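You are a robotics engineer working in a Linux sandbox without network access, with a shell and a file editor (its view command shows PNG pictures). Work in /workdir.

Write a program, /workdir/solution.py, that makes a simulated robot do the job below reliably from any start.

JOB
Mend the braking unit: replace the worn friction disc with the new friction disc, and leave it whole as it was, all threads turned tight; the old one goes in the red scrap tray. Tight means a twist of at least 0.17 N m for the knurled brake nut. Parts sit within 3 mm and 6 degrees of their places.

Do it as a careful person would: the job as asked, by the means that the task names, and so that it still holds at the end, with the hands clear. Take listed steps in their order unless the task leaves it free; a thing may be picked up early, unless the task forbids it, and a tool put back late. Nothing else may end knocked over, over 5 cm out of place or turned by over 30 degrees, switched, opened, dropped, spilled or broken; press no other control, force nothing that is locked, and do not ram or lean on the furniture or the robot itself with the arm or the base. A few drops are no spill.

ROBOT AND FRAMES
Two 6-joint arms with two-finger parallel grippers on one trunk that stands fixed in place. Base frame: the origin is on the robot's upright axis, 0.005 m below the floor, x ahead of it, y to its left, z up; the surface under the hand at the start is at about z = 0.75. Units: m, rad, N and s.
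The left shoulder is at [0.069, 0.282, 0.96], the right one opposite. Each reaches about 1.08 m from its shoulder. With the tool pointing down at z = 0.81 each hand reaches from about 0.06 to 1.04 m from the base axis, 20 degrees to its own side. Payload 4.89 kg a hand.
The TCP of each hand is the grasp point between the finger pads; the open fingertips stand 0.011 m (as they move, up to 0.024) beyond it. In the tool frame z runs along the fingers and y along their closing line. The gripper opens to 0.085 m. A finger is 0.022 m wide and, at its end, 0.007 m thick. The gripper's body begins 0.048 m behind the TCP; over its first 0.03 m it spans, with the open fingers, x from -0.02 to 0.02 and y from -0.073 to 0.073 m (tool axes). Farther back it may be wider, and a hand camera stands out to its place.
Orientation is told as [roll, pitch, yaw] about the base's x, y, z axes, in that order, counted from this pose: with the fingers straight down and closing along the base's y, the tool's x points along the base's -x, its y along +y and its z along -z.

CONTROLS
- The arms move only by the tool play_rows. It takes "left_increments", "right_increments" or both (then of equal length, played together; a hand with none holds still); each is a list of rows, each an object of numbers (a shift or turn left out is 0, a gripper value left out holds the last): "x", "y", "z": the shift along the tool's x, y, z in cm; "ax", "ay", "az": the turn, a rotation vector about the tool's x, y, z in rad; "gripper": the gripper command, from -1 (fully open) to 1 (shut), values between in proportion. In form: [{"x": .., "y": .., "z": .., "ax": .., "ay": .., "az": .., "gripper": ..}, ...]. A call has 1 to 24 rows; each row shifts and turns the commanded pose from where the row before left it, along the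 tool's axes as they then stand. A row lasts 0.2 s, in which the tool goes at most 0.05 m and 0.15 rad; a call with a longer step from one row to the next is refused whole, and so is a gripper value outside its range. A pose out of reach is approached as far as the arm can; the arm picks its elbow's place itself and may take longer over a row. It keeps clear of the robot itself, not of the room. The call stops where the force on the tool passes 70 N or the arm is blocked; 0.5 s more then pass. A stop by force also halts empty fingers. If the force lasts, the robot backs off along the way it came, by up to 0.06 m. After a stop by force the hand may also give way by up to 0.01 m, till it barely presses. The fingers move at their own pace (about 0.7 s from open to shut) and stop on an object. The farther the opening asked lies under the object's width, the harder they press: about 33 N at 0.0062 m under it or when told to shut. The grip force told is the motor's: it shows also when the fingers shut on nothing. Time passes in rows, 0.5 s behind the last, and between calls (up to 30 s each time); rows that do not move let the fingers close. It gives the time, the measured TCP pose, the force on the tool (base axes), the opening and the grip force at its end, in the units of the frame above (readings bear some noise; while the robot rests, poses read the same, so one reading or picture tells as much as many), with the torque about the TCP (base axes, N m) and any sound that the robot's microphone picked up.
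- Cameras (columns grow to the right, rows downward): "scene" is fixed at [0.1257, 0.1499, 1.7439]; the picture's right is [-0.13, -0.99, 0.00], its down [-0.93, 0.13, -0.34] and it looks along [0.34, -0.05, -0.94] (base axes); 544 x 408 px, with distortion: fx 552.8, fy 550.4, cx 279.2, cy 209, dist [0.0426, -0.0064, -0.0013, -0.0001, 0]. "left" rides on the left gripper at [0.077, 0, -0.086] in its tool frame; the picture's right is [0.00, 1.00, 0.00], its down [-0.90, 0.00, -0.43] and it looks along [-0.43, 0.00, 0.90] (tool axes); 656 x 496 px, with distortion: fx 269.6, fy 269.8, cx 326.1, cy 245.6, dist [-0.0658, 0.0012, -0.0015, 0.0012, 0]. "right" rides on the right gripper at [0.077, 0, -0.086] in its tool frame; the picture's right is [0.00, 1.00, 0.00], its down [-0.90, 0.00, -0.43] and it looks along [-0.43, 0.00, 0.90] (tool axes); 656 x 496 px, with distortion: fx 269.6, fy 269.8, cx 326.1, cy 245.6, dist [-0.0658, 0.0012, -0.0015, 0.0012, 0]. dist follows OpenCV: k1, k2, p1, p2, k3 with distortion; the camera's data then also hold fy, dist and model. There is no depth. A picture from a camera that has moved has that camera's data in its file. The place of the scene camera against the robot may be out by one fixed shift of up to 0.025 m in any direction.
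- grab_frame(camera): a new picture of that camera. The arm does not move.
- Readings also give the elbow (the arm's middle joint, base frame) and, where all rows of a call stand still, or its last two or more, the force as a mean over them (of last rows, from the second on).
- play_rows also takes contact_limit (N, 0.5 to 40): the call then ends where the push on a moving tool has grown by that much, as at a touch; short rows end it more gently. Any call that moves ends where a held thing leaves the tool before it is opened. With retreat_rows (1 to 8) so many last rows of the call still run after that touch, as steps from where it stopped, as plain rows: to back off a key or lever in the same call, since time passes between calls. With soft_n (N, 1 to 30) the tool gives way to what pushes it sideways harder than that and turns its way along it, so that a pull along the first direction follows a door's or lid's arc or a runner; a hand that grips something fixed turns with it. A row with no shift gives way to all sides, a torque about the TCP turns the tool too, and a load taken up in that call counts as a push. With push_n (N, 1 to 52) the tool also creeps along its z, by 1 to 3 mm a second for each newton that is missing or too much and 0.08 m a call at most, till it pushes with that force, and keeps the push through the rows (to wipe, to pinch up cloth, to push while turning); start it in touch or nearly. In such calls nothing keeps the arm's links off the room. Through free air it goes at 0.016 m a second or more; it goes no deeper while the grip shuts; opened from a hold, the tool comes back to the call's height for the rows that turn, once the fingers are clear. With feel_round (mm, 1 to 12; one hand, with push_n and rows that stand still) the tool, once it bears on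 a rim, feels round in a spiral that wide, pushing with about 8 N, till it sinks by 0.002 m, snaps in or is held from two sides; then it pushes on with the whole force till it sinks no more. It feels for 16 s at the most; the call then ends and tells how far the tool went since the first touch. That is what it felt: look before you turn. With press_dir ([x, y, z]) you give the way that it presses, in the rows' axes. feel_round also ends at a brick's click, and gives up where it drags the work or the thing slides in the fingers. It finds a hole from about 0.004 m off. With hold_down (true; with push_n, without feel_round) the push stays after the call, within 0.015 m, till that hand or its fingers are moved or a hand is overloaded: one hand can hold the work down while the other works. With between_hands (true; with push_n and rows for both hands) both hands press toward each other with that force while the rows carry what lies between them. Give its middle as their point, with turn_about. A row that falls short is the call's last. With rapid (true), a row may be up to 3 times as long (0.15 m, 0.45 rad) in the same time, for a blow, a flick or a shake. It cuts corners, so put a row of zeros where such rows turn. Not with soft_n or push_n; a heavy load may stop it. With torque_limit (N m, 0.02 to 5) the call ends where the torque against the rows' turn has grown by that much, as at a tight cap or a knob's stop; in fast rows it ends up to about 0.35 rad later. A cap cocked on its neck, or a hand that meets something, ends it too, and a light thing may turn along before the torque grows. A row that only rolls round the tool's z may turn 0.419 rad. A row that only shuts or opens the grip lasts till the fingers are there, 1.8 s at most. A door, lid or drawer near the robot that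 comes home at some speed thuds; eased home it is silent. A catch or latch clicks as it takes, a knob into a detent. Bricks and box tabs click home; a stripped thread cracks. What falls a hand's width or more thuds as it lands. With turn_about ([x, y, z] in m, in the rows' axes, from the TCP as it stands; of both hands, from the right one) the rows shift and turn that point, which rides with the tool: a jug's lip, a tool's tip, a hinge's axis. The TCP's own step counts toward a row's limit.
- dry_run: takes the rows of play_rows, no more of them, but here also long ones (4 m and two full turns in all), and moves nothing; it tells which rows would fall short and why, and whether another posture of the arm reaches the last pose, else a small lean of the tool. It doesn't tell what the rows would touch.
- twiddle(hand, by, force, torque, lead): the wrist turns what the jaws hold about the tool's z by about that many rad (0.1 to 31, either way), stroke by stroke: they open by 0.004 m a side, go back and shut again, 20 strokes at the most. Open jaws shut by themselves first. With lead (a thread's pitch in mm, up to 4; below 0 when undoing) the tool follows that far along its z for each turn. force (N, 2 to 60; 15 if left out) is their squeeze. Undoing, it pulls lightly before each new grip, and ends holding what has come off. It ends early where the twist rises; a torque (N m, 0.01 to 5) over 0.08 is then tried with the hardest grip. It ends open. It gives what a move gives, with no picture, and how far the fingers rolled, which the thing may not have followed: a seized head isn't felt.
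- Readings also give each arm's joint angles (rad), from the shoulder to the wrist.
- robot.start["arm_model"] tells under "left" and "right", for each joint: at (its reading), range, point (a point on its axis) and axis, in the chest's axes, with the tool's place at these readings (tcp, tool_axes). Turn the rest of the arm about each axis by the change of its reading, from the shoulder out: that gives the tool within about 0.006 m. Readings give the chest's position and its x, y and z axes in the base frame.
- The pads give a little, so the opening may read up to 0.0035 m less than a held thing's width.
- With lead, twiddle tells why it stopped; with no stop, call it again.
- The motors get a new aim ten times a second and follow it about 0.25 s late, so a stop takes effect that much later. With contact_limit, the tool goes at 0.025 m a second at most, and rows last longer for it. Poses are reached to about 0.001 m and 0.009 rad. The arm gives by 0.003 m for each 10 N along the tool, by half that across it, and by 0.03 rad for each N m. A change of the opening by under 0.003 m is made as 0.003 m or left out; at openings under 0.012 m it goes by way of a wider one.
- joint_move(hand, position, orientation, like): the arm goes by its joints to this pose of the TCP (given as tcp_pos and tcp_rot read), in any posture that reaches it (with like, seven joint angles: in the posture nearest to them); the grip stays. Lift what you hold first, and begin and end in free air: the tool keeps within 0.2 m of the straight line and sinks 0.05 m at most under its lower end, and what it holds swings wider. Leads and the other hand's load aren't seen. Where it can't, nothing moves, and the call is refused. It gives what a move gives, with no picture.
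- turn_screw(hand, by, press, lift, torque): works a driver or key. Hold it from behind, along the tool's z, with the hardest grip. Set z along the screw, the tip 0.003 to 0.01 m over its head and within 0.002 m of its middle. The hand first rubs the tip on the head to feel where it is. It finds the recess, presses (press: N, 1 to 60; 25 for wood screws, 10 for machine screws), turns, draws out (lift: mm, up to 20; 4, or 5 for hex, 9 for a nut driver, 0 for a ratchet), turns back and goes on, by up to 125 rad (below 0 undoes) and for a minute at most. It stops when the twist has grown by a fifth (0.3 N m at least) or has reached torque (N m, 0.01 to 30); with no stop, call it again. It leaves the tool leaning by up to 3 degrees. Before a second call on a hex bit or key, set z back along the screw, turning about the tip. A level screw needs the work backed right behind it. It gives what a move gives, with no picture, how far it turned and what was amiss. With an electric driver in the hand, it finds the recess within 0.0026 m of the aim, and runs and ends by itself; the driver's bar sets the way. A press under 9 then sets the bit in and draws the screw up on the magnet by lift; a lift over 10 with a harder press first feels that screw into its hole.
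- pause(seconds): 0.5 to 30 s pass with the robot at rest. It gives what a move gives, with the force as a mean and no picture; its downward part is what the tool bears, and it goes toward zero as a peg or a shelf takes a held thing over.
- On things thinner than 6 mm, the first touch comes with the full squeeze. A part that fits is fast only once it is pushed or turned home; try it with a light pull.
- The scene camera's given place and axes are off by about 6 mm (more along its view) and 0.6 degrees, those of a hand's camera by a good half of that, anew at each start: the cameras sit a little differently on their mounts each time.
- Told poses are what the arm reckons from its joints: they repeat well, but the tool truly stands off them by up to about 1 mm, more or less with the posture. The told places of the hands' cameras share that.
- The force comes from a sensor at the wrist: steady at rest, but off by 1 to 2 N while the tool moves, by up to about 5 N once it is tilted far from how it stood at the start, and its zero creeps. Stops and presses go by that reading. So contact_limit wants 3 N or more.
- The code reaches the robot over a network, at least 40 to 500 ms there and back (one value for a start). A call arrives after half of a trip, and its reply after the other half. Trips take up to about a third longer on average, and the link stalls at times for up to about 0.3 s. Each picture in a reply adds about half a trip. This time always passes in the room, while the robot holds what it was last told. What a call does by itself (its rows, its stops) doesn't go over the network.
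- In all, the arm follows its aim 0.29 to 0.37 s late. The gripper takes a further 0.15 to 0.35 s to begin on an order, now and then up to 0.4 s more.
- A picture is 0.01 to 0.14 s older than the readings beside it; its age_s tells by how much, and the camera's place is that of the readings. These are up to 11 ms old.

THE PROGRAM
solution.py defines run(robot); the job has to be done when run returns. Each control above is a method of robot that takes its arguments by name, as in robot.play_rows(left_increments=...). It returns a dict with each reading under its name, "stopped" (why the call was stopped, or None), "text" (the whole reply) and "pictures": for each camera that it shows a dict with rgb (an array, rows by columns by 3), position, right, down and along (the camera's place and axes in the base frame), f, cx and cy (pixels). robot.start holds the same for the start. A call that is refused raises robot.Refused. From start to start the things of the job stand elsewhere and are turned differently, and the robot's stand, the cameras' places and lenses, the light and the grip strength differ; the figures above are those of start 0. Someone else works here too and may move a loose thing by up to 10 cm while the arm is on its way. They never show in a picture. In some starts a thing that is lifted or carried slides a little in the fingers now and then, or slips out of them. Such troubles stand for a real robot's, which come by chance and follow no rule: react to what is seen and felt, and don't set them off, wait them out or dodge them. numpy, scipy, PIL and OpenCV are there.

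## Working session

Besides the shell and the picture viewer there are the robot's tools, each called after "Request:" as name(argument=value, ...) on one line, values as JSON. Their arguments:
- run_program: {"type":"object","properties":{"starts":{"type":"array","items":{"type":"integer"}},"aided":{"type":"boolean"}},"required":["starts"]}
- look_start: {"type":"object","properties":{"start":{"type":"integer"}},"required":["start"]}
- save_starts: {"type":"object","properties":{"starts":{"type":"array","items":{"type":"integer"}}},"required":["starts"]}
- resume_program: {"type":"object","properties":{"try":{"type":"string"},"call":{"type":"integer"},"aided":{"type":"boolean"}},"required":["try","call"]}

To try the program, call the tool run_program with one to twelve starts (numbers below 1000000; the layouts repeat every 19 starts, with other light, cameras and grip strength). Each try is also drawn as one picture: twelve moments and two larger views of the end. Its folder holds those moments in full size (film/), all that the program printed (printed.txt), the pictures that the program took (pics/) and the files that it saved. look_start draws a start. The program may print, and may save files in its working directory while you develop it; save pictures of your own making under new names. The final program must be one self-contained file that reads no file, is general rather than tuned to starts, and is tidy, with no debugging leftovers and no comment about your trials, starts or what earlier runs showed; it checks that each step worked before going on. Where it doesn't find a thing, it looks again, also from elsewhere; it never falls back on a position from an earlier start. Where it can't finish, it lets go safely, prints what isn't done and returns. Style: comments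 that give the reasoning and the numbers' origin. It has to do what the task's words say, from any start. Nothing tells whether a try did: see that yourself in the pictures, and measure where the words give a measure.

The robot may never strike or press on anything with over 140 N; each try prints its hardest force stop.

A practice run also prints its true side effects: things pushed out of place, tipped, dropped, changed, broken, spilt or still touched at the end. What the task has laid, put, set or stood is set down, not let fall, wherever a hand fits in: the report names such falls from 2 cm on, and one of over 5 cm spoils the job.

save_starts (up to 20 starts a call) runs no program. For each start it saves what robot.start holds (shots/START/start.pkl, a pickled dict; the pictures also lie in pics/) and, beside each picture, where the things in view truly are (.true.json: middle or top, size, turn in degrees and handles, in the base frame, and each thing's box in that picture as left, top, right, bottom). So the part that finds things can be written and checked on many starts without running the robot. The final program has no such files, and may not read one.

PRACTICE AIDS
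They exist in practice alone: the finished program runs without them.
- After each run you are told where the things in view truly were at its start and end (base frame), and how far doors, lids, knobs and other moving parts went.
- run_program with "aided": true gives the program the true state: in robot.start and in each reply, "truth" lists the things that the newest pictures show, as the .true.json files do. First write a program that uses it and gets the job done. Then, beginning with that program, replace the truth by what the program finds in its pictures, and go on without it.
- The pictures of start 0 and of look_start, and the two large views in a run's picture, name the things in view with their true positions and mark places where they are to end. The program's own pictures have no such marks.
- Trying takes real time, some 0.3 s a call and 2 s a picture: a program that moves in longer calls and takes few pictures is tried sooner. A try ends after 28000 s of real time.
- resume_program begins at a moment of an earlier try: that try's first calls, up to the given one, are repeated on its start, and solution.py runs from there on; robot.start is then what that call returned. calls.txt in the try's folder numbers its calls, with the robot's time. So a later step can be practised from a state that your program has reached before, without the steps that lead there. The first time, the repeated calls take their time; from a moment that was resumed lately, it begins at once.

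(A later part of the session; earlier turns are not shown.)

Request:
run_program(starts=[57,58,59,61,62,64,65,66,68,71,72,75], aided=true)

```text
start 57: the program ran to its end; ended at 979 s after 343 calls; force stops 0; side effects: none; picture: runs/016_start57/film.png
truly, at the start (base frame, m): braking unit middle [0.454, 0.14, 0.785], turned -55.0 degrees; new friction disc middle [0.424, 0.449, 0.757], turned 122.0 degrees; red brake cover middle [0.454, 0.14, 0.829], turned -55.0 degrees; red scrap tray top [0.586, -0.144, 0.744], turned -82.0 degrees; brake leaflet middle [0.73, 0.137, 0.872], turned -82.0 degrees; spares board middle [0.483, 0.454, 0.744], turned -78.0 degrees; red scrap tray middle [0.586, -0.144, 0.752], turned -82.0 degrees
truly, at the end (base frame, m): braking unit middle [0.454, 0.14, 0.785], turned -55.0 degrees; new friction disc middle [0.424, 0.449, 0.757], turned 122.0 degrees; pressure plate middle [0.408, -0.067, 0.749], turned -29.0 degrees; knurled brake nut middle [0.655, 0.466, 0.753], turned -91.0 degrees; knurled brake nut middle [0.375, 0.286, 0.753], turned -110.0 degrees; knurled brake nut middle [0.506, -0.019, 0.749], turned -107.0 degrees; red brake cover middle [0.508, 0.297, 0.786], turned -28.0 degrees; worn friction disc middle [0.454, 0.14, 0.816], turned -55.0 degrees; red scrap tray top [0.586, -0.144, 0.744], turned -82.0 degrees; brake leaflet middle [0.73, 0.137, 0.872], turned -82.0 degrees; red scrap tray middle [0.586, -0.144, 0.752], turned -82.0 degrees; spares board middle [0.483, 0.454, 0.744], turned -78.0 degrees
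[217 v23] HARNESS drop ('nut 1', False) hand from unit [ 0.126 -0.11   0.064]
[217 v23] undo nut 1: nut 1 has slipped out of the fingers
[475 v35] HARNESS drop ('nut 3', False) hand from unit [-0.045 -0.206  0.063]
[475 v35] undo nut 3: nut 3 has slipped out of the fingers
[577 v44] HARNESS drop ('the pressure plate', False) hand from unit [-0.032 -0.112  0.154]
[577 v44] take the pressure plate off: the pressure plate has slipped out of the fingers
[695 v58] put the worn disc in the scrap tray: the fingers cannot get at the worn disc
[745 v62] put the worn disc in the scrap tray: the fingers cannot get at the worn disc
[795 v66] put the worn disc in the scrap tray: the fingers cannot get at the worn disc
[846 v70] put the worn disc in the scrap tray: the fingers cannot get at the worn disc
[896 v74] put the worn disc in the scrap tray: the fingers cannot get at the worn disc
[946 v78] put the worn disc in the scrap tray: the fingers cannot get at the worn disc
[946 v78] Not done: put the worn disc in the scrap tray; fit the new disc; fit the pressure plate; fit and tighten nut 1; fit and tighten nut 2; fit and tighten nut 3; fit the cover; press the cover home; take the hand away

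start 58: the program ran to its end; ended at 1003 s after 350 calls; force stops 0; side effects: none; picture: runs/016_start58/film.png
truly, at the start (base frame, m): braking unit middle [0.401, 0.357, 0.798], turned -40.0 degrees; new friction disc middle [0.441, 0.567, 0.771], turned 0.0 degrees; red brake cover middle [0.401, 0.357, 0.842], turned -40.0 degrees; red scrap tray top [0.565, -0.04, 0.757], turned -60.0 degrees; spares board middle [0.467, 0.561, 0.757], turned -85.0 degrees; brake leaflet middle [0.7, 0.357, 0.886], turned -84.0 degrees; red scrap tray middle [0.565, -0.04, 0.765], turned -60.0 degrees
truly, at the end (base frame, m): braking unit middle [0.401, 0.357, 0.798], turned -40.0 degrees; new friction disc middle [0.441, 0.567, 0.771], turned 0.0 degrees; pressure plate middle [0.425, 0.711, 0.762], turned -79.0 degrees; knurled brake nut middle [0.548, 0.262, 0.766], turned -140.0 degrees; knurled brake nut middle [0.34, 0.203, 0.766], turned -146.0 degrees; knurled brake nut middle [0.52, 0.733, 0.763], turned -27.0 degrees; red brake cover middle [0.467, 0.152, 0.799], turned -63.0 degrees; worn friction disc middle [0.401, 0.357, 0.829], turned -40.0 degrees; red scrap tray top [0.565, -0.04, 0.757], turned -60.0 degrees; brake leaflet middle [0.7, 0.357, 0.886], turned -84.0 degrees; spares board middle [0.467, 0.561, 0.757], turned -85.0 degrees
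[222 v23] HARNESS drop ('nut 1', False) hand from unit [-0.062 -0.154  0.064]
[222 v23] undo nut 1: nut 1 has slipped out of the fingers
[473 v35] HARNESS drop ('nut 3', False) hand from unit [0.03  0.057 0.156]
[473 v35] undo nut 3: nut 3 has slipped out of the fingers
[595 v47] HARNESS drop ('the pressure plate', False) hand from unit [-0.048  0.134  0.152]
[595 v47] take the pressure plate off: the pressure plate has slipped out of the fingers
[715 v61] put the worn disc in the scrap tray: the fingers cannot get at the worn disc
[767 v65] put the worn disc in the scrap tray: the fingers cannot get at the worn disc
[817 v69] put the worn disc in the scrap tray: the fingers cannot get at the worn disc
[868 v73] put the worn disc in the scrap tray: the fingers cannot get at the worn disc
[918 v77] put the worn disc in the scrap tray: the fingers cannot get at the worn disc
[969 v81] put the worn disc in the scrap tray: the fingers cannot get at the worn disc
[969 v81] Not done: put the worn disc in the scrap tray; fit the new disc; fit the pressure plate; fit and tighten nut 1; fit and tighten nut 2; fit and tighten nut 3; fit the cover; press the cover home; take the hand away

start 59: the program ran to its end; ended at 907 s after 320 calls; force stops 0; side effects: none; picture: runs/016_start59/film.png
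truly, at the start (base frame, m): braking unit middle [0.666, 0.091, 0.792], turned -99.0 degrees; new friction disc middle [0.863, 0.327, 0.765], turned 60.0 degrees; red brake cover middle [0.666, 0.091, 0.836], turned -99.0 degrees; red scrap tray top [0.602, -0.14, 0.751], turned -113.0 degrees; red scrap tray middle [0.602, -0.14, 0.76], turned -113.0 degrees
truly, at the end (base frame, m): braking unit middle [0.666, 0.091, 0.792], turned -99.0 degrees; new friction disc middle [0.863, 0.327, 0.765], turned 60.0 degrees; pressure plate middle [0.407, -0.158, 0.756], turned -106.0 degrees; knurled brake nut middle [0.507, 0.034, 0.76], turned 173.0 degrees; knurled brake nut middle [0.452, -0.074, 0.76], turned 163.0 degrees; knurled brake nut middle [0.85, 0.228, 0.76], turned 40.0 degrees; red brake cover middle [0.692, 0.256, 0.793], turned -78.0 degrees; worn friction disc middle [0.666, 0.091, 0.823], turned -99.0 degrees; red scrap tray top [0.602, -0.14, 0.751], turned -113.0 degrees; brake leaflet middle [0.93, 0.002, 0.88], turned -127.0 degrees; red scrap tray middle [0.602, -0.14, 0.76], turned -113.0 degrees
[398 v29] HARNESS drop ('nut 3', False) hand from unit [-0.198 -0.106  0.156]
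[398 v29] undo nut 3: nut 3 has slipped out of the fingers
[512 v41] HARNESS drop ('the pressure plate', False) hand from unit [-0.119 -0.13   0.155]
[512 v41] take the pressure plate off: the pressure plate has slipped out of the fingers
[625 v55] put the worn disc in the scrap tray: the fingers cannot get at the worn disc
[675 v59] put the worn disc in the scrap tray: the fingers cannot get at the worn disc
[724 v63] put the worn disc in the scrap tray: the fingers cannot get at the worn disc
[774 v67] put the worn disc in the scrap tray: the fingers cannot get at the worn disc
[824 v71] put the worn disc in the scrap tray: the fingers cannot get at the worn disc
[873 v75] put the worn disc in the scrap tray: the fingers cannot get at the worn disc
[873 v75] Not done: put the worn disc in the scrap tray; fit the new disc; fit the pressure plate; fit and tighten nut 1; fit and tighten nut 2; fit and tighten nut 3; fit the cover; press the cover home; take the hand away

start 61: the program ran to its end; ended at 1021 s after 358 calls; force stops 0; side effects: none; picture: runs/016_start61/film.png
truly, at the start (base frame, m): braking unit middle [0.441, 0.107, 0.791], turned -166.0 degrees; new friction disc middle [0.568, 0.371, 0.762], turned 80.0 degrees; red brake cover middle [0.441, 0.107, 0.835], turned -166.0 degrees; red scrap tray top [0.541, -0.203, 0.75], turned -91.0 degrees; red scrap tray middle [0.541, -0.203, 0.759], turned -91.0 degrees; spares board middle [0.503, 0.336, 0.75], turned -91.0 degrees; brake leaflet middle [0.712, 0.014, 0.879], turned -88.0 degrees
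truly, at the end (base frame, m): braking unit middle [0.441, 0.107, 0.791], turned -166.0 degrees; new friction disc middle [0.568, 0.371, 0.762], turned 80.0 degrees; pressure plate middle [0.543, 0.509, 0.755], turned -129.0 degrees; knurled brake nut middle [0.673, 0.344, 0.756], turned -100.0 degrees; knurled brake nut middle [0.63, 0.446, 0.756], turned 91.0 degrees; knurled brake nut middle [0.56, 0.225, 0.759], turned 138.0 degrees; red brake cover middle [0.391, -0.051, 0.792], turned -176.0 degrees; worn friction disc middle [0.441, 0.107, 0.822], turned -166.0 degrees; red scrap tray top [0.541, -0.203, 0.75], turned -91.0 degrees; brake leaflet middle [0.713, 0.013, 0.879], turned -88.0 degrees; spares board middle [0.503, 0.336, 0.75], turned -91.0 degrees
[217 v23] HARNESS drop ('nut 1', False) hand from unit [0.068 0.111 0.156]
[217 v23] undo nut 1: nut 1 has slipped out of the fingers
[406 v35] HARNESS drop ('nut 2', False) hand from unit [0.159 0.281 0.156]
[406 v35] undo nut 2: nut 2 has slipped out of the fingers
[618 v50] HARNESS drop ('the pressure plate', False) hand from unit [-0.057  0.085  0.152]
[618 v50] take the pressure plate off: the pressure plate has slipped out of the fingers
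[736 v64] put the worn disc in the scrap tray: the fingers cannot get at the worn disc
[786 v68] put the worn disc in the scrap tray: the fingers cannot get at the worn disc
[836 v72] put the worn disc in the scrap tray: the fingers cannot get at the worn disc
[886 v76] put the worn disc in the scrap tray: the fingers cannot get at the worn disc
[936 v80] put the worn disc in the scrap tray: the fingers cannot get at the worn disc
[987 v84] put the worn disc in the scrap tray: the fingers cannot get at the worn disc
[987 v84] Not done: put the worn disc in the scrap tray; fit the new disc; fit the pressure plate; fit and tighten nut 1; fit and tighten nut 2; fit and tighten nut 3; fit the cover; press the cover home; take the hand away

start 62: the program ran to its end; ended at 997 s after 350 calls; force stops 0; side effects: none; picture: runs/016_start62/film.png
truly, at the start (base frame, m): braking unit middle [0.47, 0.04, 0.793], turned -88.0 degrees; new friction disc middle [0.582, 0.281, 0.766], turned 131.0 degrees; red brake cover middle [0.47, 0.04, 0.837], turned -88.0 degrees; red scrap tray top [0.537, -0.295, 0.752], turned -99.0 degrees; red scrap tray middle [0.537, -0.295, 0.76], turned -99.0 degrees; spares board middle [0.603, 0.317, 0.752], turned -119.0 degrees; brake leaflet middle [0.745, -0.118, 0.881], turned -100.0 degrees
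truly, at the end (base frame, m): braking unit middle [0.47, 0.04, 0.793], turned -88.0 degrees; new friction disc middle [0.582, 0.281, 0.766], turned 131.0 degrees; pressure plate middle [0.54, -0.145, 0.757], turned 135.0 degrees; knurled brake nut middle [0.751, 0.226, 0.761], turned -3.0 degrees; knurled brake nut middle [0.611, 0.143, 0.761], turned -150.0 degrees; knurled brake nut middle [0.694, 0.198, 0.761], turned -159.0 degrees; red brake cover middle [0.463, 0.205, 0.794], turned -71.0 degrees; worn friction disc middle [0.47, 0.04, 0.824], turned -88.0 degrees; red scrap tray top [0.537, -0.295, 0.752], turned -99.0 degrees; brake leaflet middle [0.745, -0.118, 0.881], turned -100.0 degrees; spares board middle [0.603, 0.317, 0.752], turned -119.0 degrees
[217 v23] HARNESS drop ('nut 1', False) hand from unit [0.13  0.102 0.156]
[217 v23] undo nut 1: nut 1 has slipped out of the fingers
[487 v38] HARNESS drop ('nut 3', False) hand from unit [-0.038 -0.17   0.072]
[487 v38] undo nut 3: nut 3 has slipped out of the fingers
[592 v47] HARNESS drop ('the pressure plate', False) hand from unit [-0.041 -0.134  0.154]
[592 v47] take the pressure plate off: the pressure plate has slipped out of the fingers
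[713 v61] put the worn disc in the scrap tray: the fingers cannot get at the worn disc
[764 v65] put the worn disc in the scrap tray: the fingers cannot get at the worn disc
[814 v69] put the worn disc in the scrap tray: the fingers cannot get at the worn disc
[863 v73] put the worn disc in the scrap tray: the fingers cannot get at the worn disc
[914 v77] put the worn disc in the scrap tray: the fingers cannot get at the worn disc
[963 v81] put the worn disc in the scrap tray: the fingers cannot get at the worn disc
[963 v81] Not done: put the worn disc in the scrap tray; fit the new disc; fit the pressure plate; fit and tighten nut 1; fit and tighten nut 2; fit and tighten nut 3; fit the cover; press the cover home; take the hand away

start 64: the program ran to its end; ended at 1074 s after 387 calls; force stops 0; side effects: none; picture: runs/016_start64/film.png
truly, at the start (base frame, m): braking unit middle [0.47, 0.11, 0.796], turned -124.0 degrees; new friction disc middle [0.53, 0.404, 0.768], turned 25.0 degrees; red brake cover middle [0.47, 0.11, 0.84], turned -124.0 degrees; red scrap tray top [0.532, -0.15, 0.755], turned -89.0 degrees; red scrap tray middle [0.532, -0.15, 0.763], turned -89.0 degrees; spares board middle [0.519, 0.462, 0.755], turned -76.0 degrees; brake leaflet middle [0.723, 0.16, 0.883], turned -96.0 degrees
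truly, at the end (base frame, m): braking unit middle [0.47, 0.11, 0.796], turned -124.0 degrees; new friction disc middle [0.53, 0.404, 0.768], turned 25.0 degrees; pressure plate middle [0.396, 0.336, 0.76], turned -78.0 degrees; knurled brake nut middle [0.405, -0.043, 0.76], turned -145.0 degrees; knurled brake nut middle [0.351, -0.007, 0.764], turned 137.0 degrees; knurled brake nut middle [0.354, -0.073, 0.76], turned -121.0 degrees; red brake cover middle [0.57, 0.311, 0.797], turned -108.0 degrees; worn friction disc middle [0.47, 0.11, 0.827], turned -124.0 degrees; red scrap tray top [0.532, -0.15, 0.755], turned -89.0 degrees; brake leaflet middle [0.723, 0.16, 0.883], turned -96.0 degrees; red scrap tray middle [0.532, -0.15, 0.763], turned -89.0 degrees
[216 v23] HARNESS drop ('nut 1', False) hand from unit [-0.102 -0.13   0.071]
[216 v23] undo nut 1: nut 1 has slipped out of the fingers
[489 v38] HARNESS drop ('nut 3', False) hand from unit [-0.098  0.134  0.156]
[489 v38] undo nut 3: nut 3 has slipped out of the fingers
[561 v47] undo nut 3: nut 3 has slipped out of the fingers
[678 v59] HARNESS drop ('the pressure plate', False) hand from unit [-0.067  0.136  0.152]
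[678 v59] take the pressure plate off: the pressure plate has slipped out of the fingers
[792 v73] put the worn disc in the scrap tray: the fingers cannot get at the worn disc
[842 v77] put the worn disc in the scrap tray: the fingers cannot get at the worn disc
[892 v81] put the worn disc in the scrap tray: the fingers cannot get at the worn disc
[941 v85] put the worn disc in the scrap tray: the fingers cannot get at the worn disc
[991 v89] put the worn disc in the scrap tray: the fingers cannot get at the worn disc
[1040 v93] put the worn disc in the scrap tray: the fingers cannot get at the worn disc
[1040 v93] Not done: put the worn disc in the scrap tray; fit the new disc; fit the pressure plate; fit and tighten nut 1; fit and tighten nut 2; fit and tighten nut 3; fit the cover; press the cover home; take the hand away

start 65: the program ran to its end; ended at 823 s after 366 calls; force stops 0; side effects: none; picture: runs/016_start65/film.png
truly, at the start (base frame, m): braking unit middle [0.898, 0.172, 0.791], turned 165.0 degrees; new friction disc middle [1.108, 0.232, 0.764], turned -2.0 degrees; red brake cover middle [0.898, 0.172, 0.835], turned 165.0 degrees; red scrap tray top [0.737, -0.184, 0.75], turned -140.0 degrees; red scrap tray middle [0.737, -0.184, 0.758], turned -140.0 degrees
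truly, at the end (base frame, m): 
[209 v23] undo nut 1: nut 1 has slipped out of the fingers
[389 v35] HARNESS drop ('nut 2', False) hand from unit [-0.054 -0.041  0.155]
[389 v35] undo nut 2: nut 2 has slipped out of the fingers
[603 v51] HARNESS drop ('the pressure plate', False) hand from unit [-0.13  -0.126  0.153]
[603 v51] take the pressure plate off: the pressure plate has slipped out of the fingers
[673 v60] take the pressure plate off: the fingers cannot get at the pressure plate
[710 v68] take the pressure plate off: the fingers cannot get at the pressure plate
[746 v76] take the pressure plate off: the fingers cannot get at the pressure plate
[782 v84] take the pressure plate off: the fingers cannot get at the pressure plate
[818 v92] take the pressure plate off: the fingers cannot get at the pressure plate
[818 v92] Not done: take the pressure plate off; put the worn disc in the scrap tray; fit the new disc; fit the pressure plate; fit and tighten nut 1; fit and tighten nut 2; fit and tighten nut 3; fit the cover; press the cover home; take the hand away

start 66: the program ran to its end; ended at 920 s after 327 calls; force stops 0; side effects: none; picture: runs/016_start66/film.png
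truly, at the start (base frame, m): braking unit middle [0.719, 0.079, 0.788], turned -129.0 degrees; new friction disc middle [0.75, 0.492, 0.761], turned 56.0 degrees; red brake cover middle [0.719, 0.079, 0.832], turned -129.0 degrees; red scrap tray top [0.908, -0.102, 0.747], turned -69.0 degrees; spares board middle [0.765, 0.458, 0.747], turned -112.0 degrees
truly, at the end (base frame, m): braking unit middle [0.719, 0.079, 0.788], turned -129.0 degrees; new friction disc middle [0.75, 0.492, 0.761], turned 56.0 degrees; pressure plate middle [0.618, 0.393, 0.752], turned -90.0 degrees; knurled brake nut middle [0.739, -0.135, 0.756], turned 118.0 degrees; knurled brake nut middle [0.663, 0.309, 0.756], turned 172.0 degrees; knurled brake nut middle [0.642, 0.225, 0.756], turned 166.0 degrees; red brake cover middle [0.781, 0.234, 0.789], turned -124.0 degrees; worn friction disc middle [0.719, 0.079, 0.819], turned -129.0 degrees; red scrap tray top [0.908, -0.102, 0.747], turned -69.0 degrees; brake leaflet middle [1.009, 0.235, 0.876], turned -83.0 degrees; red scrap tray middle [0.908, -0.102, 0.756], turned -69.0 degrees
[230 v23] HARNESS drop ('nut 1', False) hand from unit [-0.057  0.23   0.154]
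[230 v23] undo nut 1: nut 1 has slipped out of the fingers
[548 v43] HARNESS drop ('the pressure plate', False) hand from unit [-0.041  0.142  0.152]
[548 v43] take the pressure plate off: the pressure plate has slipped out of the fingers
[677 v59] put the worn disc in the scrap tray: the fingers cannot get at the worn disc
[719 v63] put the worn disc in the scrap tray: the fingers cannot get at the worn disc
[761 v67] put the worn disc in the scrap tray: the fingers cannot get at the worn disc
[805 v71] put the worn disc in the scrap tray: the fingers cannot get at the worn disc
[849 v75] put the worn disc in the scrap tray: the fingers cannot get at the worn disc
[893 v79] put the worn disc in the scrap tray: the fingers cannot get at the worn disc
[893 v79] Not done: put the worn disc in the scrap tray; fit the new disc; fit the pressure plate; fit and tighten nut 1; fit and tighten nut 2; fit and tighten nut 3; fit the cover; press the cover home; take the hand away

start 68: the program ran to its end; ended at 1083 s after 384 calls; force stops 0; side effects: none; picture: runs/016_start68/film.png
truly, at the start (base frame, m): braking unit middle [0.673, 0.13, 0.785], turned -139.0 degrees; new friction disc middle [0.788, 0.408, 0.758], turned -119.0 degrees; red brake cover middle [0.673, 0.13, 0.829], turned -139.0 degrees; red scrap tray top [0.794, -0.17, 0.744], turned -74.0 degrees; spares board middle [0.798, 0.443, 0.744], turned -100.0 degrees; brake leaflet middle [1.021, 0.18, 0.872], turned -97.0 degrees; red scrap tray middle [0.794, -0.17, 0.752], turned -74.0 degrees
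truly, at the end (base frame, m): braking unit middle [0.673, 0.13, 0.785], turned -139.0 degrees; new friction disc middle [0.788, 0.408, 0.758], turned -119.0 degrees; pressure plate middle [0.614, -0.137, 0.749], turned -138.0 degrees; knurled brake nut middle [0.874, 0.284, 0.749], turned -75.0 degrees; knurled brake nut middle [0.723, -0.028, 0.749], turned 80.0 degrees; knurled brake nut middle [0.841, 0.077, 0.753], turned 150.0 degrees; red brake cover middle [0.706, 0.293, 0.786], turned -120.0 degrees; worn friction disc middle [0.673, 0.13, 0.816], turned -139.0 degrees; red scrap tray top [0.794, -0.17, 0.744], turned -74.0 degrees; brake leaflet middle [1.021, 0.18, 0.872], turned -97.0 degrees
[223 v23] HARNESS drop ('nut 1', False) hand from unit [ 0.153 -0.103  0.155]
[223 v23] undo nut 1: nut 1 has slipped out of the fingers
[298 v32] undo nut 1: nut 1 has slipped out of the fingers
[474 v44] HARNESS drop ('nut 2', False) hand from unit [ 0.098 -0.015  0.155]
[474 v44] undo nut 2: nut 2 has slipped out of the fingers
[695 v59] HARNESS drop ('the pressure plate', False) hand from unit [-0.038 -0.127  0.155]
[695 v59] take the pressure plate off: the pressure plate has slipped out of the fingers
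[812 v73] put the worn disc in the scrap tray: the fingers cannot get at the worn disc
[860 v77] put the worn disc in the scrap tray: the fingers cannot get at the worn disc
[908 v81] put the worn disc in the scrap tray: the fingers cannot get at the worn disc
[956 v85] put the worn disc in the scrap tray: the fingers cannot get at the worn disc
[1004 v89] put the worn disc in the scrap tray: the fingers cannot get at the worn disc
[1053 v93] put the worn disc in the scrap tray: the fingers cannot get at the worn disc
[1053 v93] Not done: put the worn disc in the scrap tray; fit the new disc; fit the pressure plate; fit and tighten nut 1; fit and tighten nut 2; fit and tighten nut 3; fit the cover; press the cover home; take the hand away

start 71: the program ran to its end; ended at 619 s after 309 calls; force stops 0; side effects: none; picture: runs/016_start71/film.png
truly, at the start (base frame, m): braking unit middle [0.633, 0.184, 0.796], turned -135.0 degrees; new friction disc middle [0.628, 0.355, 0.769], turned 126.0 degrees; red brake cover middle [0.633, 0.184, 0.84], turned -135.0 degrees; red scrap tray top [0.719, -0.223, 0.755], turned -108.0 degrees; red scrap tray middle [0.719, -0.223, 0.764], turned -108.0 degrees; spares board middle [0.624, 0.391, 0.755], turned -75.0 degrees; brake leaflet middle [0.885, 0.108, 0.884], turned -86.0 degrees
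truly, at the end (base frame, m): braking unit middle [0.633, 0.184, 0.796], turned -135.0 degrees; new friction disc middle [0.628, 0.355, 0.769], turned 126.0 degrees; pressure plate middle [0.618, 0.174, 0.85], turned -140.0 degrees; knurled brake nut middle [0.771, 0.446, 0.764], turned 177.0 degrees; knurled brake nut middle [0.763, 0.382, 0.764], turned 166.0 degrees; knurled brake nut middle [0.502, 0.286, 0.764], turned 163.0 degrees; red brake cover middle [0.623, 0.019, 0.797], turned -148.0 degrees; worn friction disc middle [0.633, 0.184, 0.827], turned -135.0 degrees; red scrap tray top [0.719, -0.223, 0.755], turned -108.0 degrees; brake leaflet middle [0.885, 0.108, 0.884], turned -86.0 degrees; spares board middle [0.624, 0.391, 0.755], turned -75.0 degrees
[444 v34] HARNESS drop ('the pressure plate', False) hand from unit [-0.109 -0.073  0.153]
[444 v34] take the pressure plate off: the pressure plate has slipped out of the fingers
[479 v42] take the pressure plate off: the unit is not to be seen
[513 v50] take the pressure plate off: the unit is not to be seen
[546 v58] take the pressure plate off: the unit is not to be seen
[580 v66] take the pressure plate off: the unit is not to be seen
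[615 v74] take the pressure plate off: the unit is not to be seen
[615 v74] Not done: take the pressure plate off; put the worn disc in the scrap tray; fit the new disc; fit the pressure plate; fit and tighten nut 1; fit and tighten nut 2; fit and tighten nut 3; fit the cover; press the cover home; take the hand away

start 72: the program ran to its end; ended at 1149 s after 377 calls; force stops 0; side effects: none; picture: runs/016_start72/film.png
truly, at the start (base frame, m): braking unit middle [0.643, 0.119, 0.796], turned -126.0 degrees; new friction disc middle [0.845, 0.34, 0.769], turned 127.0 degrees; red brake cover middle [0.643, 0.119, 0.84], turned -126.0 degrees; red scrap tray top [0.674, -0.156, 0.755], turned -109.0 degrees; red scrap tray middle [0.674, -0.156, 0.764], turned -109.0 degrees
truly, at the end (base frame, m): braking unit middle [0.643, 0.119, 0.796], turned -126.0 degrees; new friction disc middle [0.845, 0.34, 0.769], turned 127.0 degrees; pressure plate middle [0.489, -0.219, 0.76], turned -25.0 degrees; knurled brake nut middle [0.704, 0.272, 0.764], turned 170.0 degrees; knurled brake nut middle [0.762, 0.302, 0.764], turned 172.0 degrees; knurled brake nut middle [0.809, 0.1, 0.764], turned -81.0 degrees; red brake cover middle [0.526, -0.017, 0.797], turned -135.0 degrees; worn friction disc middle [0.643, 0.119, 0.827], turned -126.0 degrees; red scrap tray top [0.674, -0.156, 0.755], turned -109.0 degrees; brake leaflet middle [0.966, 0.054, 0.884], turned -125.0 degrees; red scrap tray middle [0.674, -0.156, 0.764], turned -109.0 degrees
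[420 v29] HARNESS drop ('nut 3', False) hand from unit [ 0.064 -0.026  0.156]
[420 v29] undo nut 3: nut 3 has slipped out of the fingers
[505 v38] undo nut 3: nut 3 has been moved
[566 v44] undo nut 3: nut 3 has been moved
[630 v50] undo nut 3: nut 3 has been moved
[735 v59] HARNESS drop ('the pressure plate', False) hand from unit [-0.047 -0.12   0.152]
[735 v59] take the pressure plate off: the pressure plate has slipped out of the fingers
[860 v73] put the worn disc in the scrap tray: the fingers cannot get at the worn disc
[911 v77] put the worn disc in the scrap tray: the fingers cannot get at the worn disc
[962 v81] put the worn disc in the scrap tray: the fingers cannot get at the worn disc
[1013 v85] put the worn disc in the scrap tray: the fingers cannot get at the worn disc
[1064 v89] put the worn disc in the scrap tray: the fingers cannot get at the worn disc
[1115 v93] put the worn disc in the scrap tray: the fingers cannot get at the worn disc
[1115 v93] Not done: put the worn disc in the scrap tray; fit the new disc; fit the pressure plate; fit and tighten nut 1; fit and tighten nut 2; fit and tighten nut 3; fit the cover; press the cover home; take the hand away

start 75: the program ran to its end; ended at 944 s after 303 calls; force stops 0; side effects: none; picture: runs/016_start75/film.png
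truly, at the start (base frame, m): braking unit middle [0.885, 0.162, 0.788], turned -120.0 degrees; new friction disc middle [1.066, 0.261, 0.761], turned 124.0 degrees; red brake cover middle [0.885, 0.162, 0.832], turned -120.0 degrees; red scrap tray top [0.615, -0.197, 0.747], turned -145.0 degrees; red scrap tray middle [0.615, -0.197, 0.756], turned -145.0 degrees; brake leaflet middle [0.942, -0.172, 0.876], turned -142.0 degrees
truly, at the end (base frame, m): braking unit middle [0.885, 0.162, 0.788], turned -120.0 degrees; new friction disc middle [1.066, 0.261, 0.761], turned 124.0 degrees; pressure plate middle [0.74, -0.113, 0.752], turned 166.0 degrees; knurled brake nut middle [0.728, 0.107, 0.756], turned 159.0 degrees; knurled brake nut middle [0.681, -0.013, 0.756], turned 146.0 degrees; knurled brake nut middle [0.692, 0.056, 0.756], turned 157.0 degrees; red brake cover middle [0.782, 0.06, 0.789], turned -126.0 degrees; worn friction disc middle [0.885, 0.162, 0.819], turned -120.0 degrees; red scrap tray top [0.615, -0.197, 0.747], turned -145.0 degrees; spares board middle [1.069, 0.208, 0.747], turned -146.0 degrees; brake leaflet middle [0.942, -0.172, 0.876], turned -142.0 degrees
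[499 v35] HARNESS drop ('the pressure plate', False) hand from unit [0.044 0.129 0.154]
[499 v35] take the pressure plate off: the pressure plate has slipped out of the fingers
[641 v52] put the worn disc in the scrap tray: the fingers cannot get at the worn disc
[694 v56] put the worn disc in the scrap tray: the fingers cannot get at the worn disc
[747 v60] put the worn disc in the scrap tray: the fingers cannot get at the worn disc
[801 v64] put the worn disc in the scrap tray: the fingers cannot get at the worn disc
[854 v68] put the worn disc in the scrap tray: the fingers cannot get at the worn disc
[909 v72] put the worn disc in the scrap tray: the fingers cannot get at the worn disc
[909 v72] Not done: put the worn disc in the scrap tray; fit the new disc; fit the pressure plate; fit and tighten nut 1; fit and tighten nut 2; fit and tighten nut 3; fit the cover; press the cover home; take the hand away
```

```bash
cd /workdir && ls && wc -l dev/*.py && cat build.sh && cat dev/p0_head.py dev/p1_shapes.py dev/p1b_kinds.py
```

```text
__pycache__
build.sh
dev
dev_bak15
pics
runs
shots
solution.py
start0
tmp
  1680 dev/core.py
    57 dev/debug.py
    41 dev/drops.py
    31 dev/e1.py
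    25 dev/e2.py
    33 dev/e3.py
    61 dev/e4.py
    41 dev/e5.py
    44 dev/e6.py
    30 dev/e7.py
    51 dev/lib0.py
    74 dev/p0_head.py
   103 dev/p1_shapes.py
   139 dev/p1b_kinds.py
   293 dev/p2_vision.py
   183 dev/p3_arm.py
   300 dev/p4_find.py
   281 dev/p5_handle.py
   307 dev/p6_job.py
    31 dev/x1.py
  3805 total
#!/bin/bash
cd /workdir
cat dev/p0_head.py dev/p1_shapes.py dev/p1b_kinds.py dev/p2_vision.py dev/p3_arm.py dev/p4_find.py dev/p5_handle.py dev/p6_job.py > dev/core.py
cp dev/core.py solution.py
for f in "$@"; do cat dev/$f.py >> solution.py; done
python3 -m py_compile solution.py
"""Mend the braking unit: swap the worn friction disc for the new one.

The leaflet gives the stack, bottom to top: hex shaft and three studs, friction disc, pressure
plate, three knurled nuts, red cover.  The left hand takes it apart from the top, parks the parts
on bare table, sets the worn disc in the scrap tray and builds the stack up again.

Everything is located by fitting the known outlines of the parts to edges in the hand camera's
pictures, afresh before each grasp and each placing, since things may be moved and may slip.
Poses are 4 x 4 matrices.  A part's frame lies in the middle of its foot, with z up its axis.
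"""
from collections import namedtuple
from functools import cache, partial
from itertools import chain, product

import cv2
import numpy as np
from scipy.spatial.transform import Rotation

UP = np.array([0.0, 0.0, 1.0])


# ---------------------------------------------------------------------------------------- poses

def pose(position=(0, 0, 0), turn=(0, 0, 0)):
    """The pose with this position and rotation vector."""
    result = np.eye(4)
    result[:3, :3] = Rotation.from_rotvec(np.array(turn, float)).as_matrix()
    result[:3, 3] = position
    return result


def upright(position, yaw=0.0):
    return pose(position, (0, 0, yaw))


def raised(frame, height):
    return pose((0, 0, height)) @ frame


def apply(frame, points):
    return np.asarray(points, float) @ frame[:3, :3].T + frame[:3, 3]


def relative(frame, other):
    """The pose `other` as seen from `frame`."""
    return np.linalg.solve(frame, other)


def turn_of(frame):
    return Rotation.from_matrix(frame[:3, :3]).as_rotvec()


def tilt_of(frame):
    return float(np.arccos(np.clip(frame[2, 2], -1, 1)))


def yaw_of(frame):
    """The turn about the frame's own z that is left when its tilt is taken out."""
    return float(np.arctan2(frame[1, 0] - frame[0, 1], frame[0, 0] + frame[1, 1]))


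def tipping(frame, tilt):
    """The least turn that gives the frame's z this tilt."""
    way = np.arctan2(frame[1, 2], frame[0, 2])
    return (tilt - tilt_of(frame)) * np.array([-np.sin(way), np.cos(way), 0])


def wrap(angle, period=2 * np.pi):
    return (angle + period / 2) % period - period / 2


def flat_distance(frame, other):
    return float(np.linalg.norm(frame[:2, 3] - other[:2, 3]))


# ---------------------------------------------------------------------------------------- shapes
# Sizes (m) are the parts' own, measured with the jaws and in calibrated pictures.

# How the colour inside an outline differs from the colour outside it, as RGB weights.
ANY = (0, 0, 0)
DARKER = (-0.58, -0.58, -0.58)
GREENER = (0, 1, 0)
BLUER = (0, 0, 1)
REDDER = (0.82, -0.41, -0.41)
YELLOWER = (0.55, 0.25, -0.8)


def ring(radius, z, tint=ANY, at=(0, 0), count=48, facing=1):
    """Samples of a circle, one a row: point, outward normal, tint, facing.

    `facing` is 1 for the rim of a top face, -1 for that of an underside, and 0 on a smooth flank.
    """
    angles = (np.arange(count) + 0.5) * 2 * np.pi / count
    normals = np.c_[np.cos(angles), np.sin(angles), np.zeros(count)]
    return np.c_[normals * radius + (*at, z), normals, np.tile((*tint, facing), (count, 1))]


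def flank(radius, foot, top, tint=ANY, count=5):
    """Samples all over a cylinder's side; those on its skyline serve as outline."""
    heights = foot + (np.arange(count) + 0.5) * (top - foot) / count
    return np.vstack([ring(radius, z, tint, facing=0) for z in heights])


def polygon(corners, z, tint=ANY, spacing=0.004):
    """Samples of a counter-clockwise polygon, keeping off the corners, which pictures blur."""
    corners = np.array(corners, float)
    rows = []
    for a, b in zip(corners, np.roll(corners, -1, axis=0)):
        length = np.linalg.norm(b - a)
        along = (b - a) / length
        for s in np.linspace(0.0014, length - 0.0014, max(3, round(length / spacing))):
            rows.append([*(a + along * s), z, along[1], -along[0], 0, *tint, 1])
    return np.array(rows)


def rectangle(half_x, half_y, y=0.0):
    return [(half_x, y - half_y), (half_x, y + half_y), (-half_x, y + half_y), (-half_x, y - half_y)]


def on_circle(radius, count):
    """Points spaced evenly round a circle, the first on the y axis."""
    angles = np.pi / 2 + np.arange(count) * 2 * np.pi / count
    return radius * np.c_[np.cos(angles), np.sin(angles)]


def distances(points, solids, frame):
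    """How far points lie outside of solids that stand in a frame.

    A solid is a cylinder (x, y, radius, foot, top); two half widths more make it a rounded box.
    """
    points = apply(np.linalg.inv(frame), points)
    result = np.inf
    for x, y, radius, foot, top, *half in solids:
        beside = np.linalg.norm(np.maximum(np.abs(points[:, :2] - (x, y)) - (half or 0), 0), axis=1) - radius
        over = np.maximum(foot - points[:, 2], points[:, 2] - top)
        result = np.minimum(result, np.where(np.minimum(beside, over) > 0, np.hypot(beside, over),
                                             np.maximum(beside, over)))
    return result


class Shape:
    """Outlines to look for, and the cylinders (x, y, radius, foot, top) that can hide them."""

    def __init__(self, outlines, solids):
        self.points, self.normals, self.tints, self.facing = np.hsplit(np.vstack(outlines), (3, 6, 9))
        self.tangents = np.where(self.facing, np.cross(UP, self.normals), UP)
        self.solids = solids

    def outline(self, eye):
        """The samples that show as edges to an eye in the shape's frame, and their ways outward."""
        rays = eye - self.points
        rays /= np.linalg.norm(rays, axis=1, keepdims=True)
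        skyline = np.abs((rays * self.normals).sum(1)) < np.pi / 48 * np.hypot(rays[:, 0], rays[:, 1])
        end_on = np.abs((rays * self.tangents).sum(1)) > 0.93
        index = np.flatnonzero((skyline | (self.facing[:, 0] != 0)) & ~end_on)
        index = index[~self.hides(self.points[index], eye)]
        turned_away = (self.facing != 0) & (self.facing * rays[:, 2:] < 0.1)
        outward = np.where(turned_away, self.facing * UP, self.normals)
        if abs(rays[:, 2].mean()) < 0.6:
            # Faces seen at a glancing angle mirror the room; only the silhouette is sure to show.
            index = index[~self.hides((self.points + 0.001 * outward - 0.05 * rays)[index], eye)]
        return index, outward[index]

    def hides(self, points, eye):
        """Which points are hidden from the eye by this shape; both in the shape's frame."""
        rays = eye - points
        rise = np.where(np.abs(rays[:, 2]) < 1e-9, 1e-9, rays[:, 2])
        hidden = np.zeros(len(points), bool)
        for x, y, radius, foot, top, *_ in self.solids:
            a, b = (foot - points[:, 2]) / rise, (top - points[:, 2]) / rise
            enter, leave = np.maximum(np.minimum(a, b), 0), np.maximum(a, b)
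            start = points[:, :2] - (x, y)
            nearest = -(start * rays[:, :2]).sum(1) / ((rays[:, :2] ** 2).sum(1) + 1e-12)
            nearest = np.clip(nearest, enter, leave)[:, None]
            miss = np.linalg.norm(start + nearest * rays[:, :2], axis=1)
            hidden |= (leave > 1e-4) & (miss < radius - 0.0002)
        return hidden


def ramp(values, low, high):
    return np.clip((values - low) / (high - low), 0, 1)


def shares(colours):
    """Red, green and blue as shares of their sum, which light and shade leave alone."""
    return colours / (colours.sum(-1, keepdims=True) + 15)


# How likely a colour is to be a thing's.  The limits are wide, since the colours shift from start
# to start; colours only propose and veto, and outlines decide.

def red(colours):
    r, g, b = np.moveaxis(shares(colours), -1, 0)
    return ramp(r - np.maximum(g, b), 0.06, 0.14) * ramp(g - b, 0.16, 0.1)


def golden(colours):
    r, g, b = np.moveaxis(shares(colours), -1, 0)
    return ramp(np.minimum(r, g) - b, 0.01, 0.07)


def grey(colours):
    r, g, b = np.moveaxis(shares(colours), -1, 0)
    return ramp(r - b, 0.14, 0.08)


# A line along which the jaws can take a part: across its axis, or off that through a wall.
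Grip = namedtuple("Grip", "width height slope offset", defaults=(0, 0))


class Kind:
    """What a thing looks like, and how it can be held.

    rounds, marks: outlines that do not, and that do, show its turn; period: the turn after which
    it looks the same; colour, radius, middle: colour, size and height of its bulk; grips: the
    best first; rests: the tilts at which it stays put; hollows: what is cut out of its solids.
    """

    def __init__(self, rounds, marks, solids, period, colour, radius, middle, grips=(), rests=(0,), hollows=()):
        self.rounds = Shape(rounds, solids) if rounds else None
        self.shape = Shape(rounds + marks, solids)
        self.height = max(solid[4] for solid in solids)
        self.period, self.colour, self.radius, self.middle = period, colour, radius, middle * UP
        self.grips, self.rests, self.hollows = grips, rests, hollows

    def gaps(self, points, frame):
        """How far points lie from the material of such a thing in this pose."""
        return np.maximum(distances(points, self.shape.solids, frame), -distances(points, self.hollows, frame))

    def extent(self, frame):
        """The heights of the lowest and the highest point of such a thing in this pose."""
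        heights = [apply(frame, (x, y, z))[2] + side * radius * np.sin(tilt_of(frame))
                   for x, y, radius, *ends in self.shape.solids for z in ends[:2] for side in (-1, 1)]
        return min(heights), max(heights)


STUDS = on_circle(0.037, 3)
HEXAGON = on_circle(0.0083, 6)      # the shaft's corners point at the studs

# Heights over the table at which each part's foot sits in the unit.
COVER_SEAT, DISC_SEAT, PLATE_SEAT, NUT_SEAT = 0.043, 0.066, 0.075, 0.081
STUD_TOP = 0.090
NUT_WIDTH = 0.020
THREAD, PITCH = 0.006, 0.001        # a nut runs six turns, and then stands on the stud's point
TRAY_FLOOR = 0.004
STANDS, LIES, HEADSTAND = 0.0, np.pi / 2, np.pi
ON_KNOB = 2.68          # upside down, the cover rests on its knob and its shoulder

COVER_TOP = [ring(0.0523, 0.0705, REDDER, count=72),
             *[polygon(rectangle(0.025, 0.0045, y), 0.0722, GREENER) for y in (-0.03, 0.03)]]
COVER = Kind([COVER_TOP[0], flank(0.0525, 0, 0.07, REDDER, 12), ring(0.0523, 0.0005, REDDER, facing=-1),
              flank(0.0133, 0.073, 0.091, DARKER), ring(0.0128, 0.072, DARKER, count=24, facing=-1)],
             COVER_TOP[1:],
             [(0, 0, 0.0523, 0.0005, 0.0705), (0, 0, 0.0128, 0.07, 0.092)],
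             np.pi, red, 0.0525, 0.05, [Grip(0.026, 0.0825), Grip(0.003, 0.005, offset=0.051)],
             (STANDS, LIES, ON_KNOB), [(0, 0, 0.05, -1, 0.068)])
NUT = Kind([ring(0.0097, 0.0254, count=32), ring(0.0032, 0.026, DARKER, count=20),
            flank(0.0096, 0.014, 0.026, YELLOWER), ring(0.0096, 0.0145, count=20, facing=-1),
            flank(0.0065, 0, 0.014, YELLOWER, 7), ring(0.0064, 0, count=24, facing=-1),
            ring(0.0032, 0, DARKER, count=20, facing=-1)], [],
           [(0, 0, 0.0065, 0, 0.015), (0, 0, 0.0096, 0.0145, 0.0254), (0, 0, 0.003, 0.02, 0.026)],
           None, golden, 0.011, 0.015, [Grip(NUT_WIDTH, 0.02), Grip(0.026, 0.013, LIES), Grip(0.013, 0.004)],
           (STANDS, LIES, HEADSTAND))
PLATE = Kind([ring(0.0429, 0.006), ring(0.0154, 0.018, count=36), ring(0.0206, 0.018, count=24),
              ring(0.021, 0.006, count=24, facing=-1), ring(0.0429, 0, facing=-1), ring(0.0154, 0, facing=-1)],
             [ring(0.0036, z, at=stud, count=12, facing=way) for stud in STUDS for z, way in ((0.006, 1), (0, -1))],
             [(0, 0, 0.043, 0, 0.006), (0, 0, 0.0206, 0.006, 0.018)],
             2 * np.pi / 3, grey, 0.043, 0.006, [Grip(0.042, 0.012), Grip(0.031, 0.003, offset=0.0275)],
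             (STANDS, HEADSTAND), [(0, 0, 0.0154, -1, 1)])
TRAY = Kind([], [polygon(rectangle(0.07, 0.06), 0.025, REDDER, 0.006)], [(0, 0, 0, 0, 0.025, (0.07, 0.06))],
            np.pi, red, 0.068, 0.02, hollows=[(0, 0, 0, TRAY_FLOOR, 1, (0.067, 0.057))])


def disc_kind(colour, lining, hub):
    return Kind([ring(0.0289, 0.009, lining), ring(0.0289, 0.0005, lining, facing=-1),
                 ring(0.0141, 0.02, hub, count=36), flank(0.014, 0.009, 0.02, hub),
                 ring(0.0077, 0, count=24, facing=-1)],
                [polygon(HEXAGON, 0.02, DARKER, 0.0014)],
                [(0, 0, 0.029, 0.0005, 0.009), (0, 0, 0.014, 0.009, 0.02)],
                np.pi / 3, colour, 0.029, 0.008, [Grip(0.028, 0.0145), Grip(0.058, 0.0045)],
                (STANDS, LIES, HEADSTAND))


NEW_DISC = disc_kind(golden, YELLOWER, BLUER)
WORN_DISC = disc_kind(grey, ANY, ANY)


# What is fixed to the unit, for the hand to keep off: base, flange, body, armature, shaft, studs.
UNIT_SOLIDS = [(0, 0, 0.005, 0, 0.016, (0.07, 0.06)), (0, 0, 0.02, 0, COVER_SEAT, (0.035, 0.035)),
               (0, 0, 0.0486, 0, 0.06), (0, 0, 0.0425, 0, DISC_SEAT), (0, 0, 0.008, 0, 0.086),
               *[(*stud, 0.0045, 0, STUD_TOP) for stud in STUDS]]


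def unit_kind(disc, plate, nuts):
    """The open unit, with or without disc and plate, and with nuts on the studs listed."""
    flange = [(x * np.cos(a) - y * np.sin(a), x * np.sin(a) + y * np.cos(a))
              for a in np.arange(4) * np.pi / 2 for x, y in ((0.0552, -0.041), (0.0552, 0.041))]
    rounds = [ring(0.0486, 0.0593, YELLOWER)]
    marks = [polygon(flange, 0.0415, DARKER, 0.009)]
    marks += [ring(0.0038, 0.0158, DARKER, bolt, 12) for bolt in rectangle(0.0657, 0.0557)]
    solids = [(0, 0, 0.055, 0.012, 0.041), (0, 0, 0.0486, 0.041, 0.0593), (0, 0, 0.0425, 0.06, 0.066)]
    if plate:
        rounds += [ring(0.043, NUT_SEAT), ring(0.0155, PLATE_SEAT + PLATE.height, DARKER)]
        solids += [(0, 0, 0.043, PLATE_SEAT, NUT_SEAT), (0, 0, 0.021, NUT_SEAT, 0.086)]
    else:
        rounds += [ring(0.0425, DISC_SEAT, BLUER)]
        solids += [(*stud, 0.0045, DISC_SEAT, STUD_TOP) for stud in STUDS]
    if disc:
        marks += [polygon(HEXAGON, DISC_SEAT + NEW_DISC.height, DARKER, 0.0014)]
    else:
        marks += [ring(0.0032, 0.0844, count=24)]   # the bright end of the shaft
    for stud in STUDS[sorted(nuts)]:
        marks += [ring(0.0033, NUT_SEAT + NUT.height, DARKER, stud, 24)]
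        solids += [(*stud, 0.01, NUT_SEAT, NUT_SEAT + NUT.height)]
    return Kind(rounds, marks, solids, np.pi, grey, 0.043, NUT_SEAT if plate else DISC_SEAT)
```

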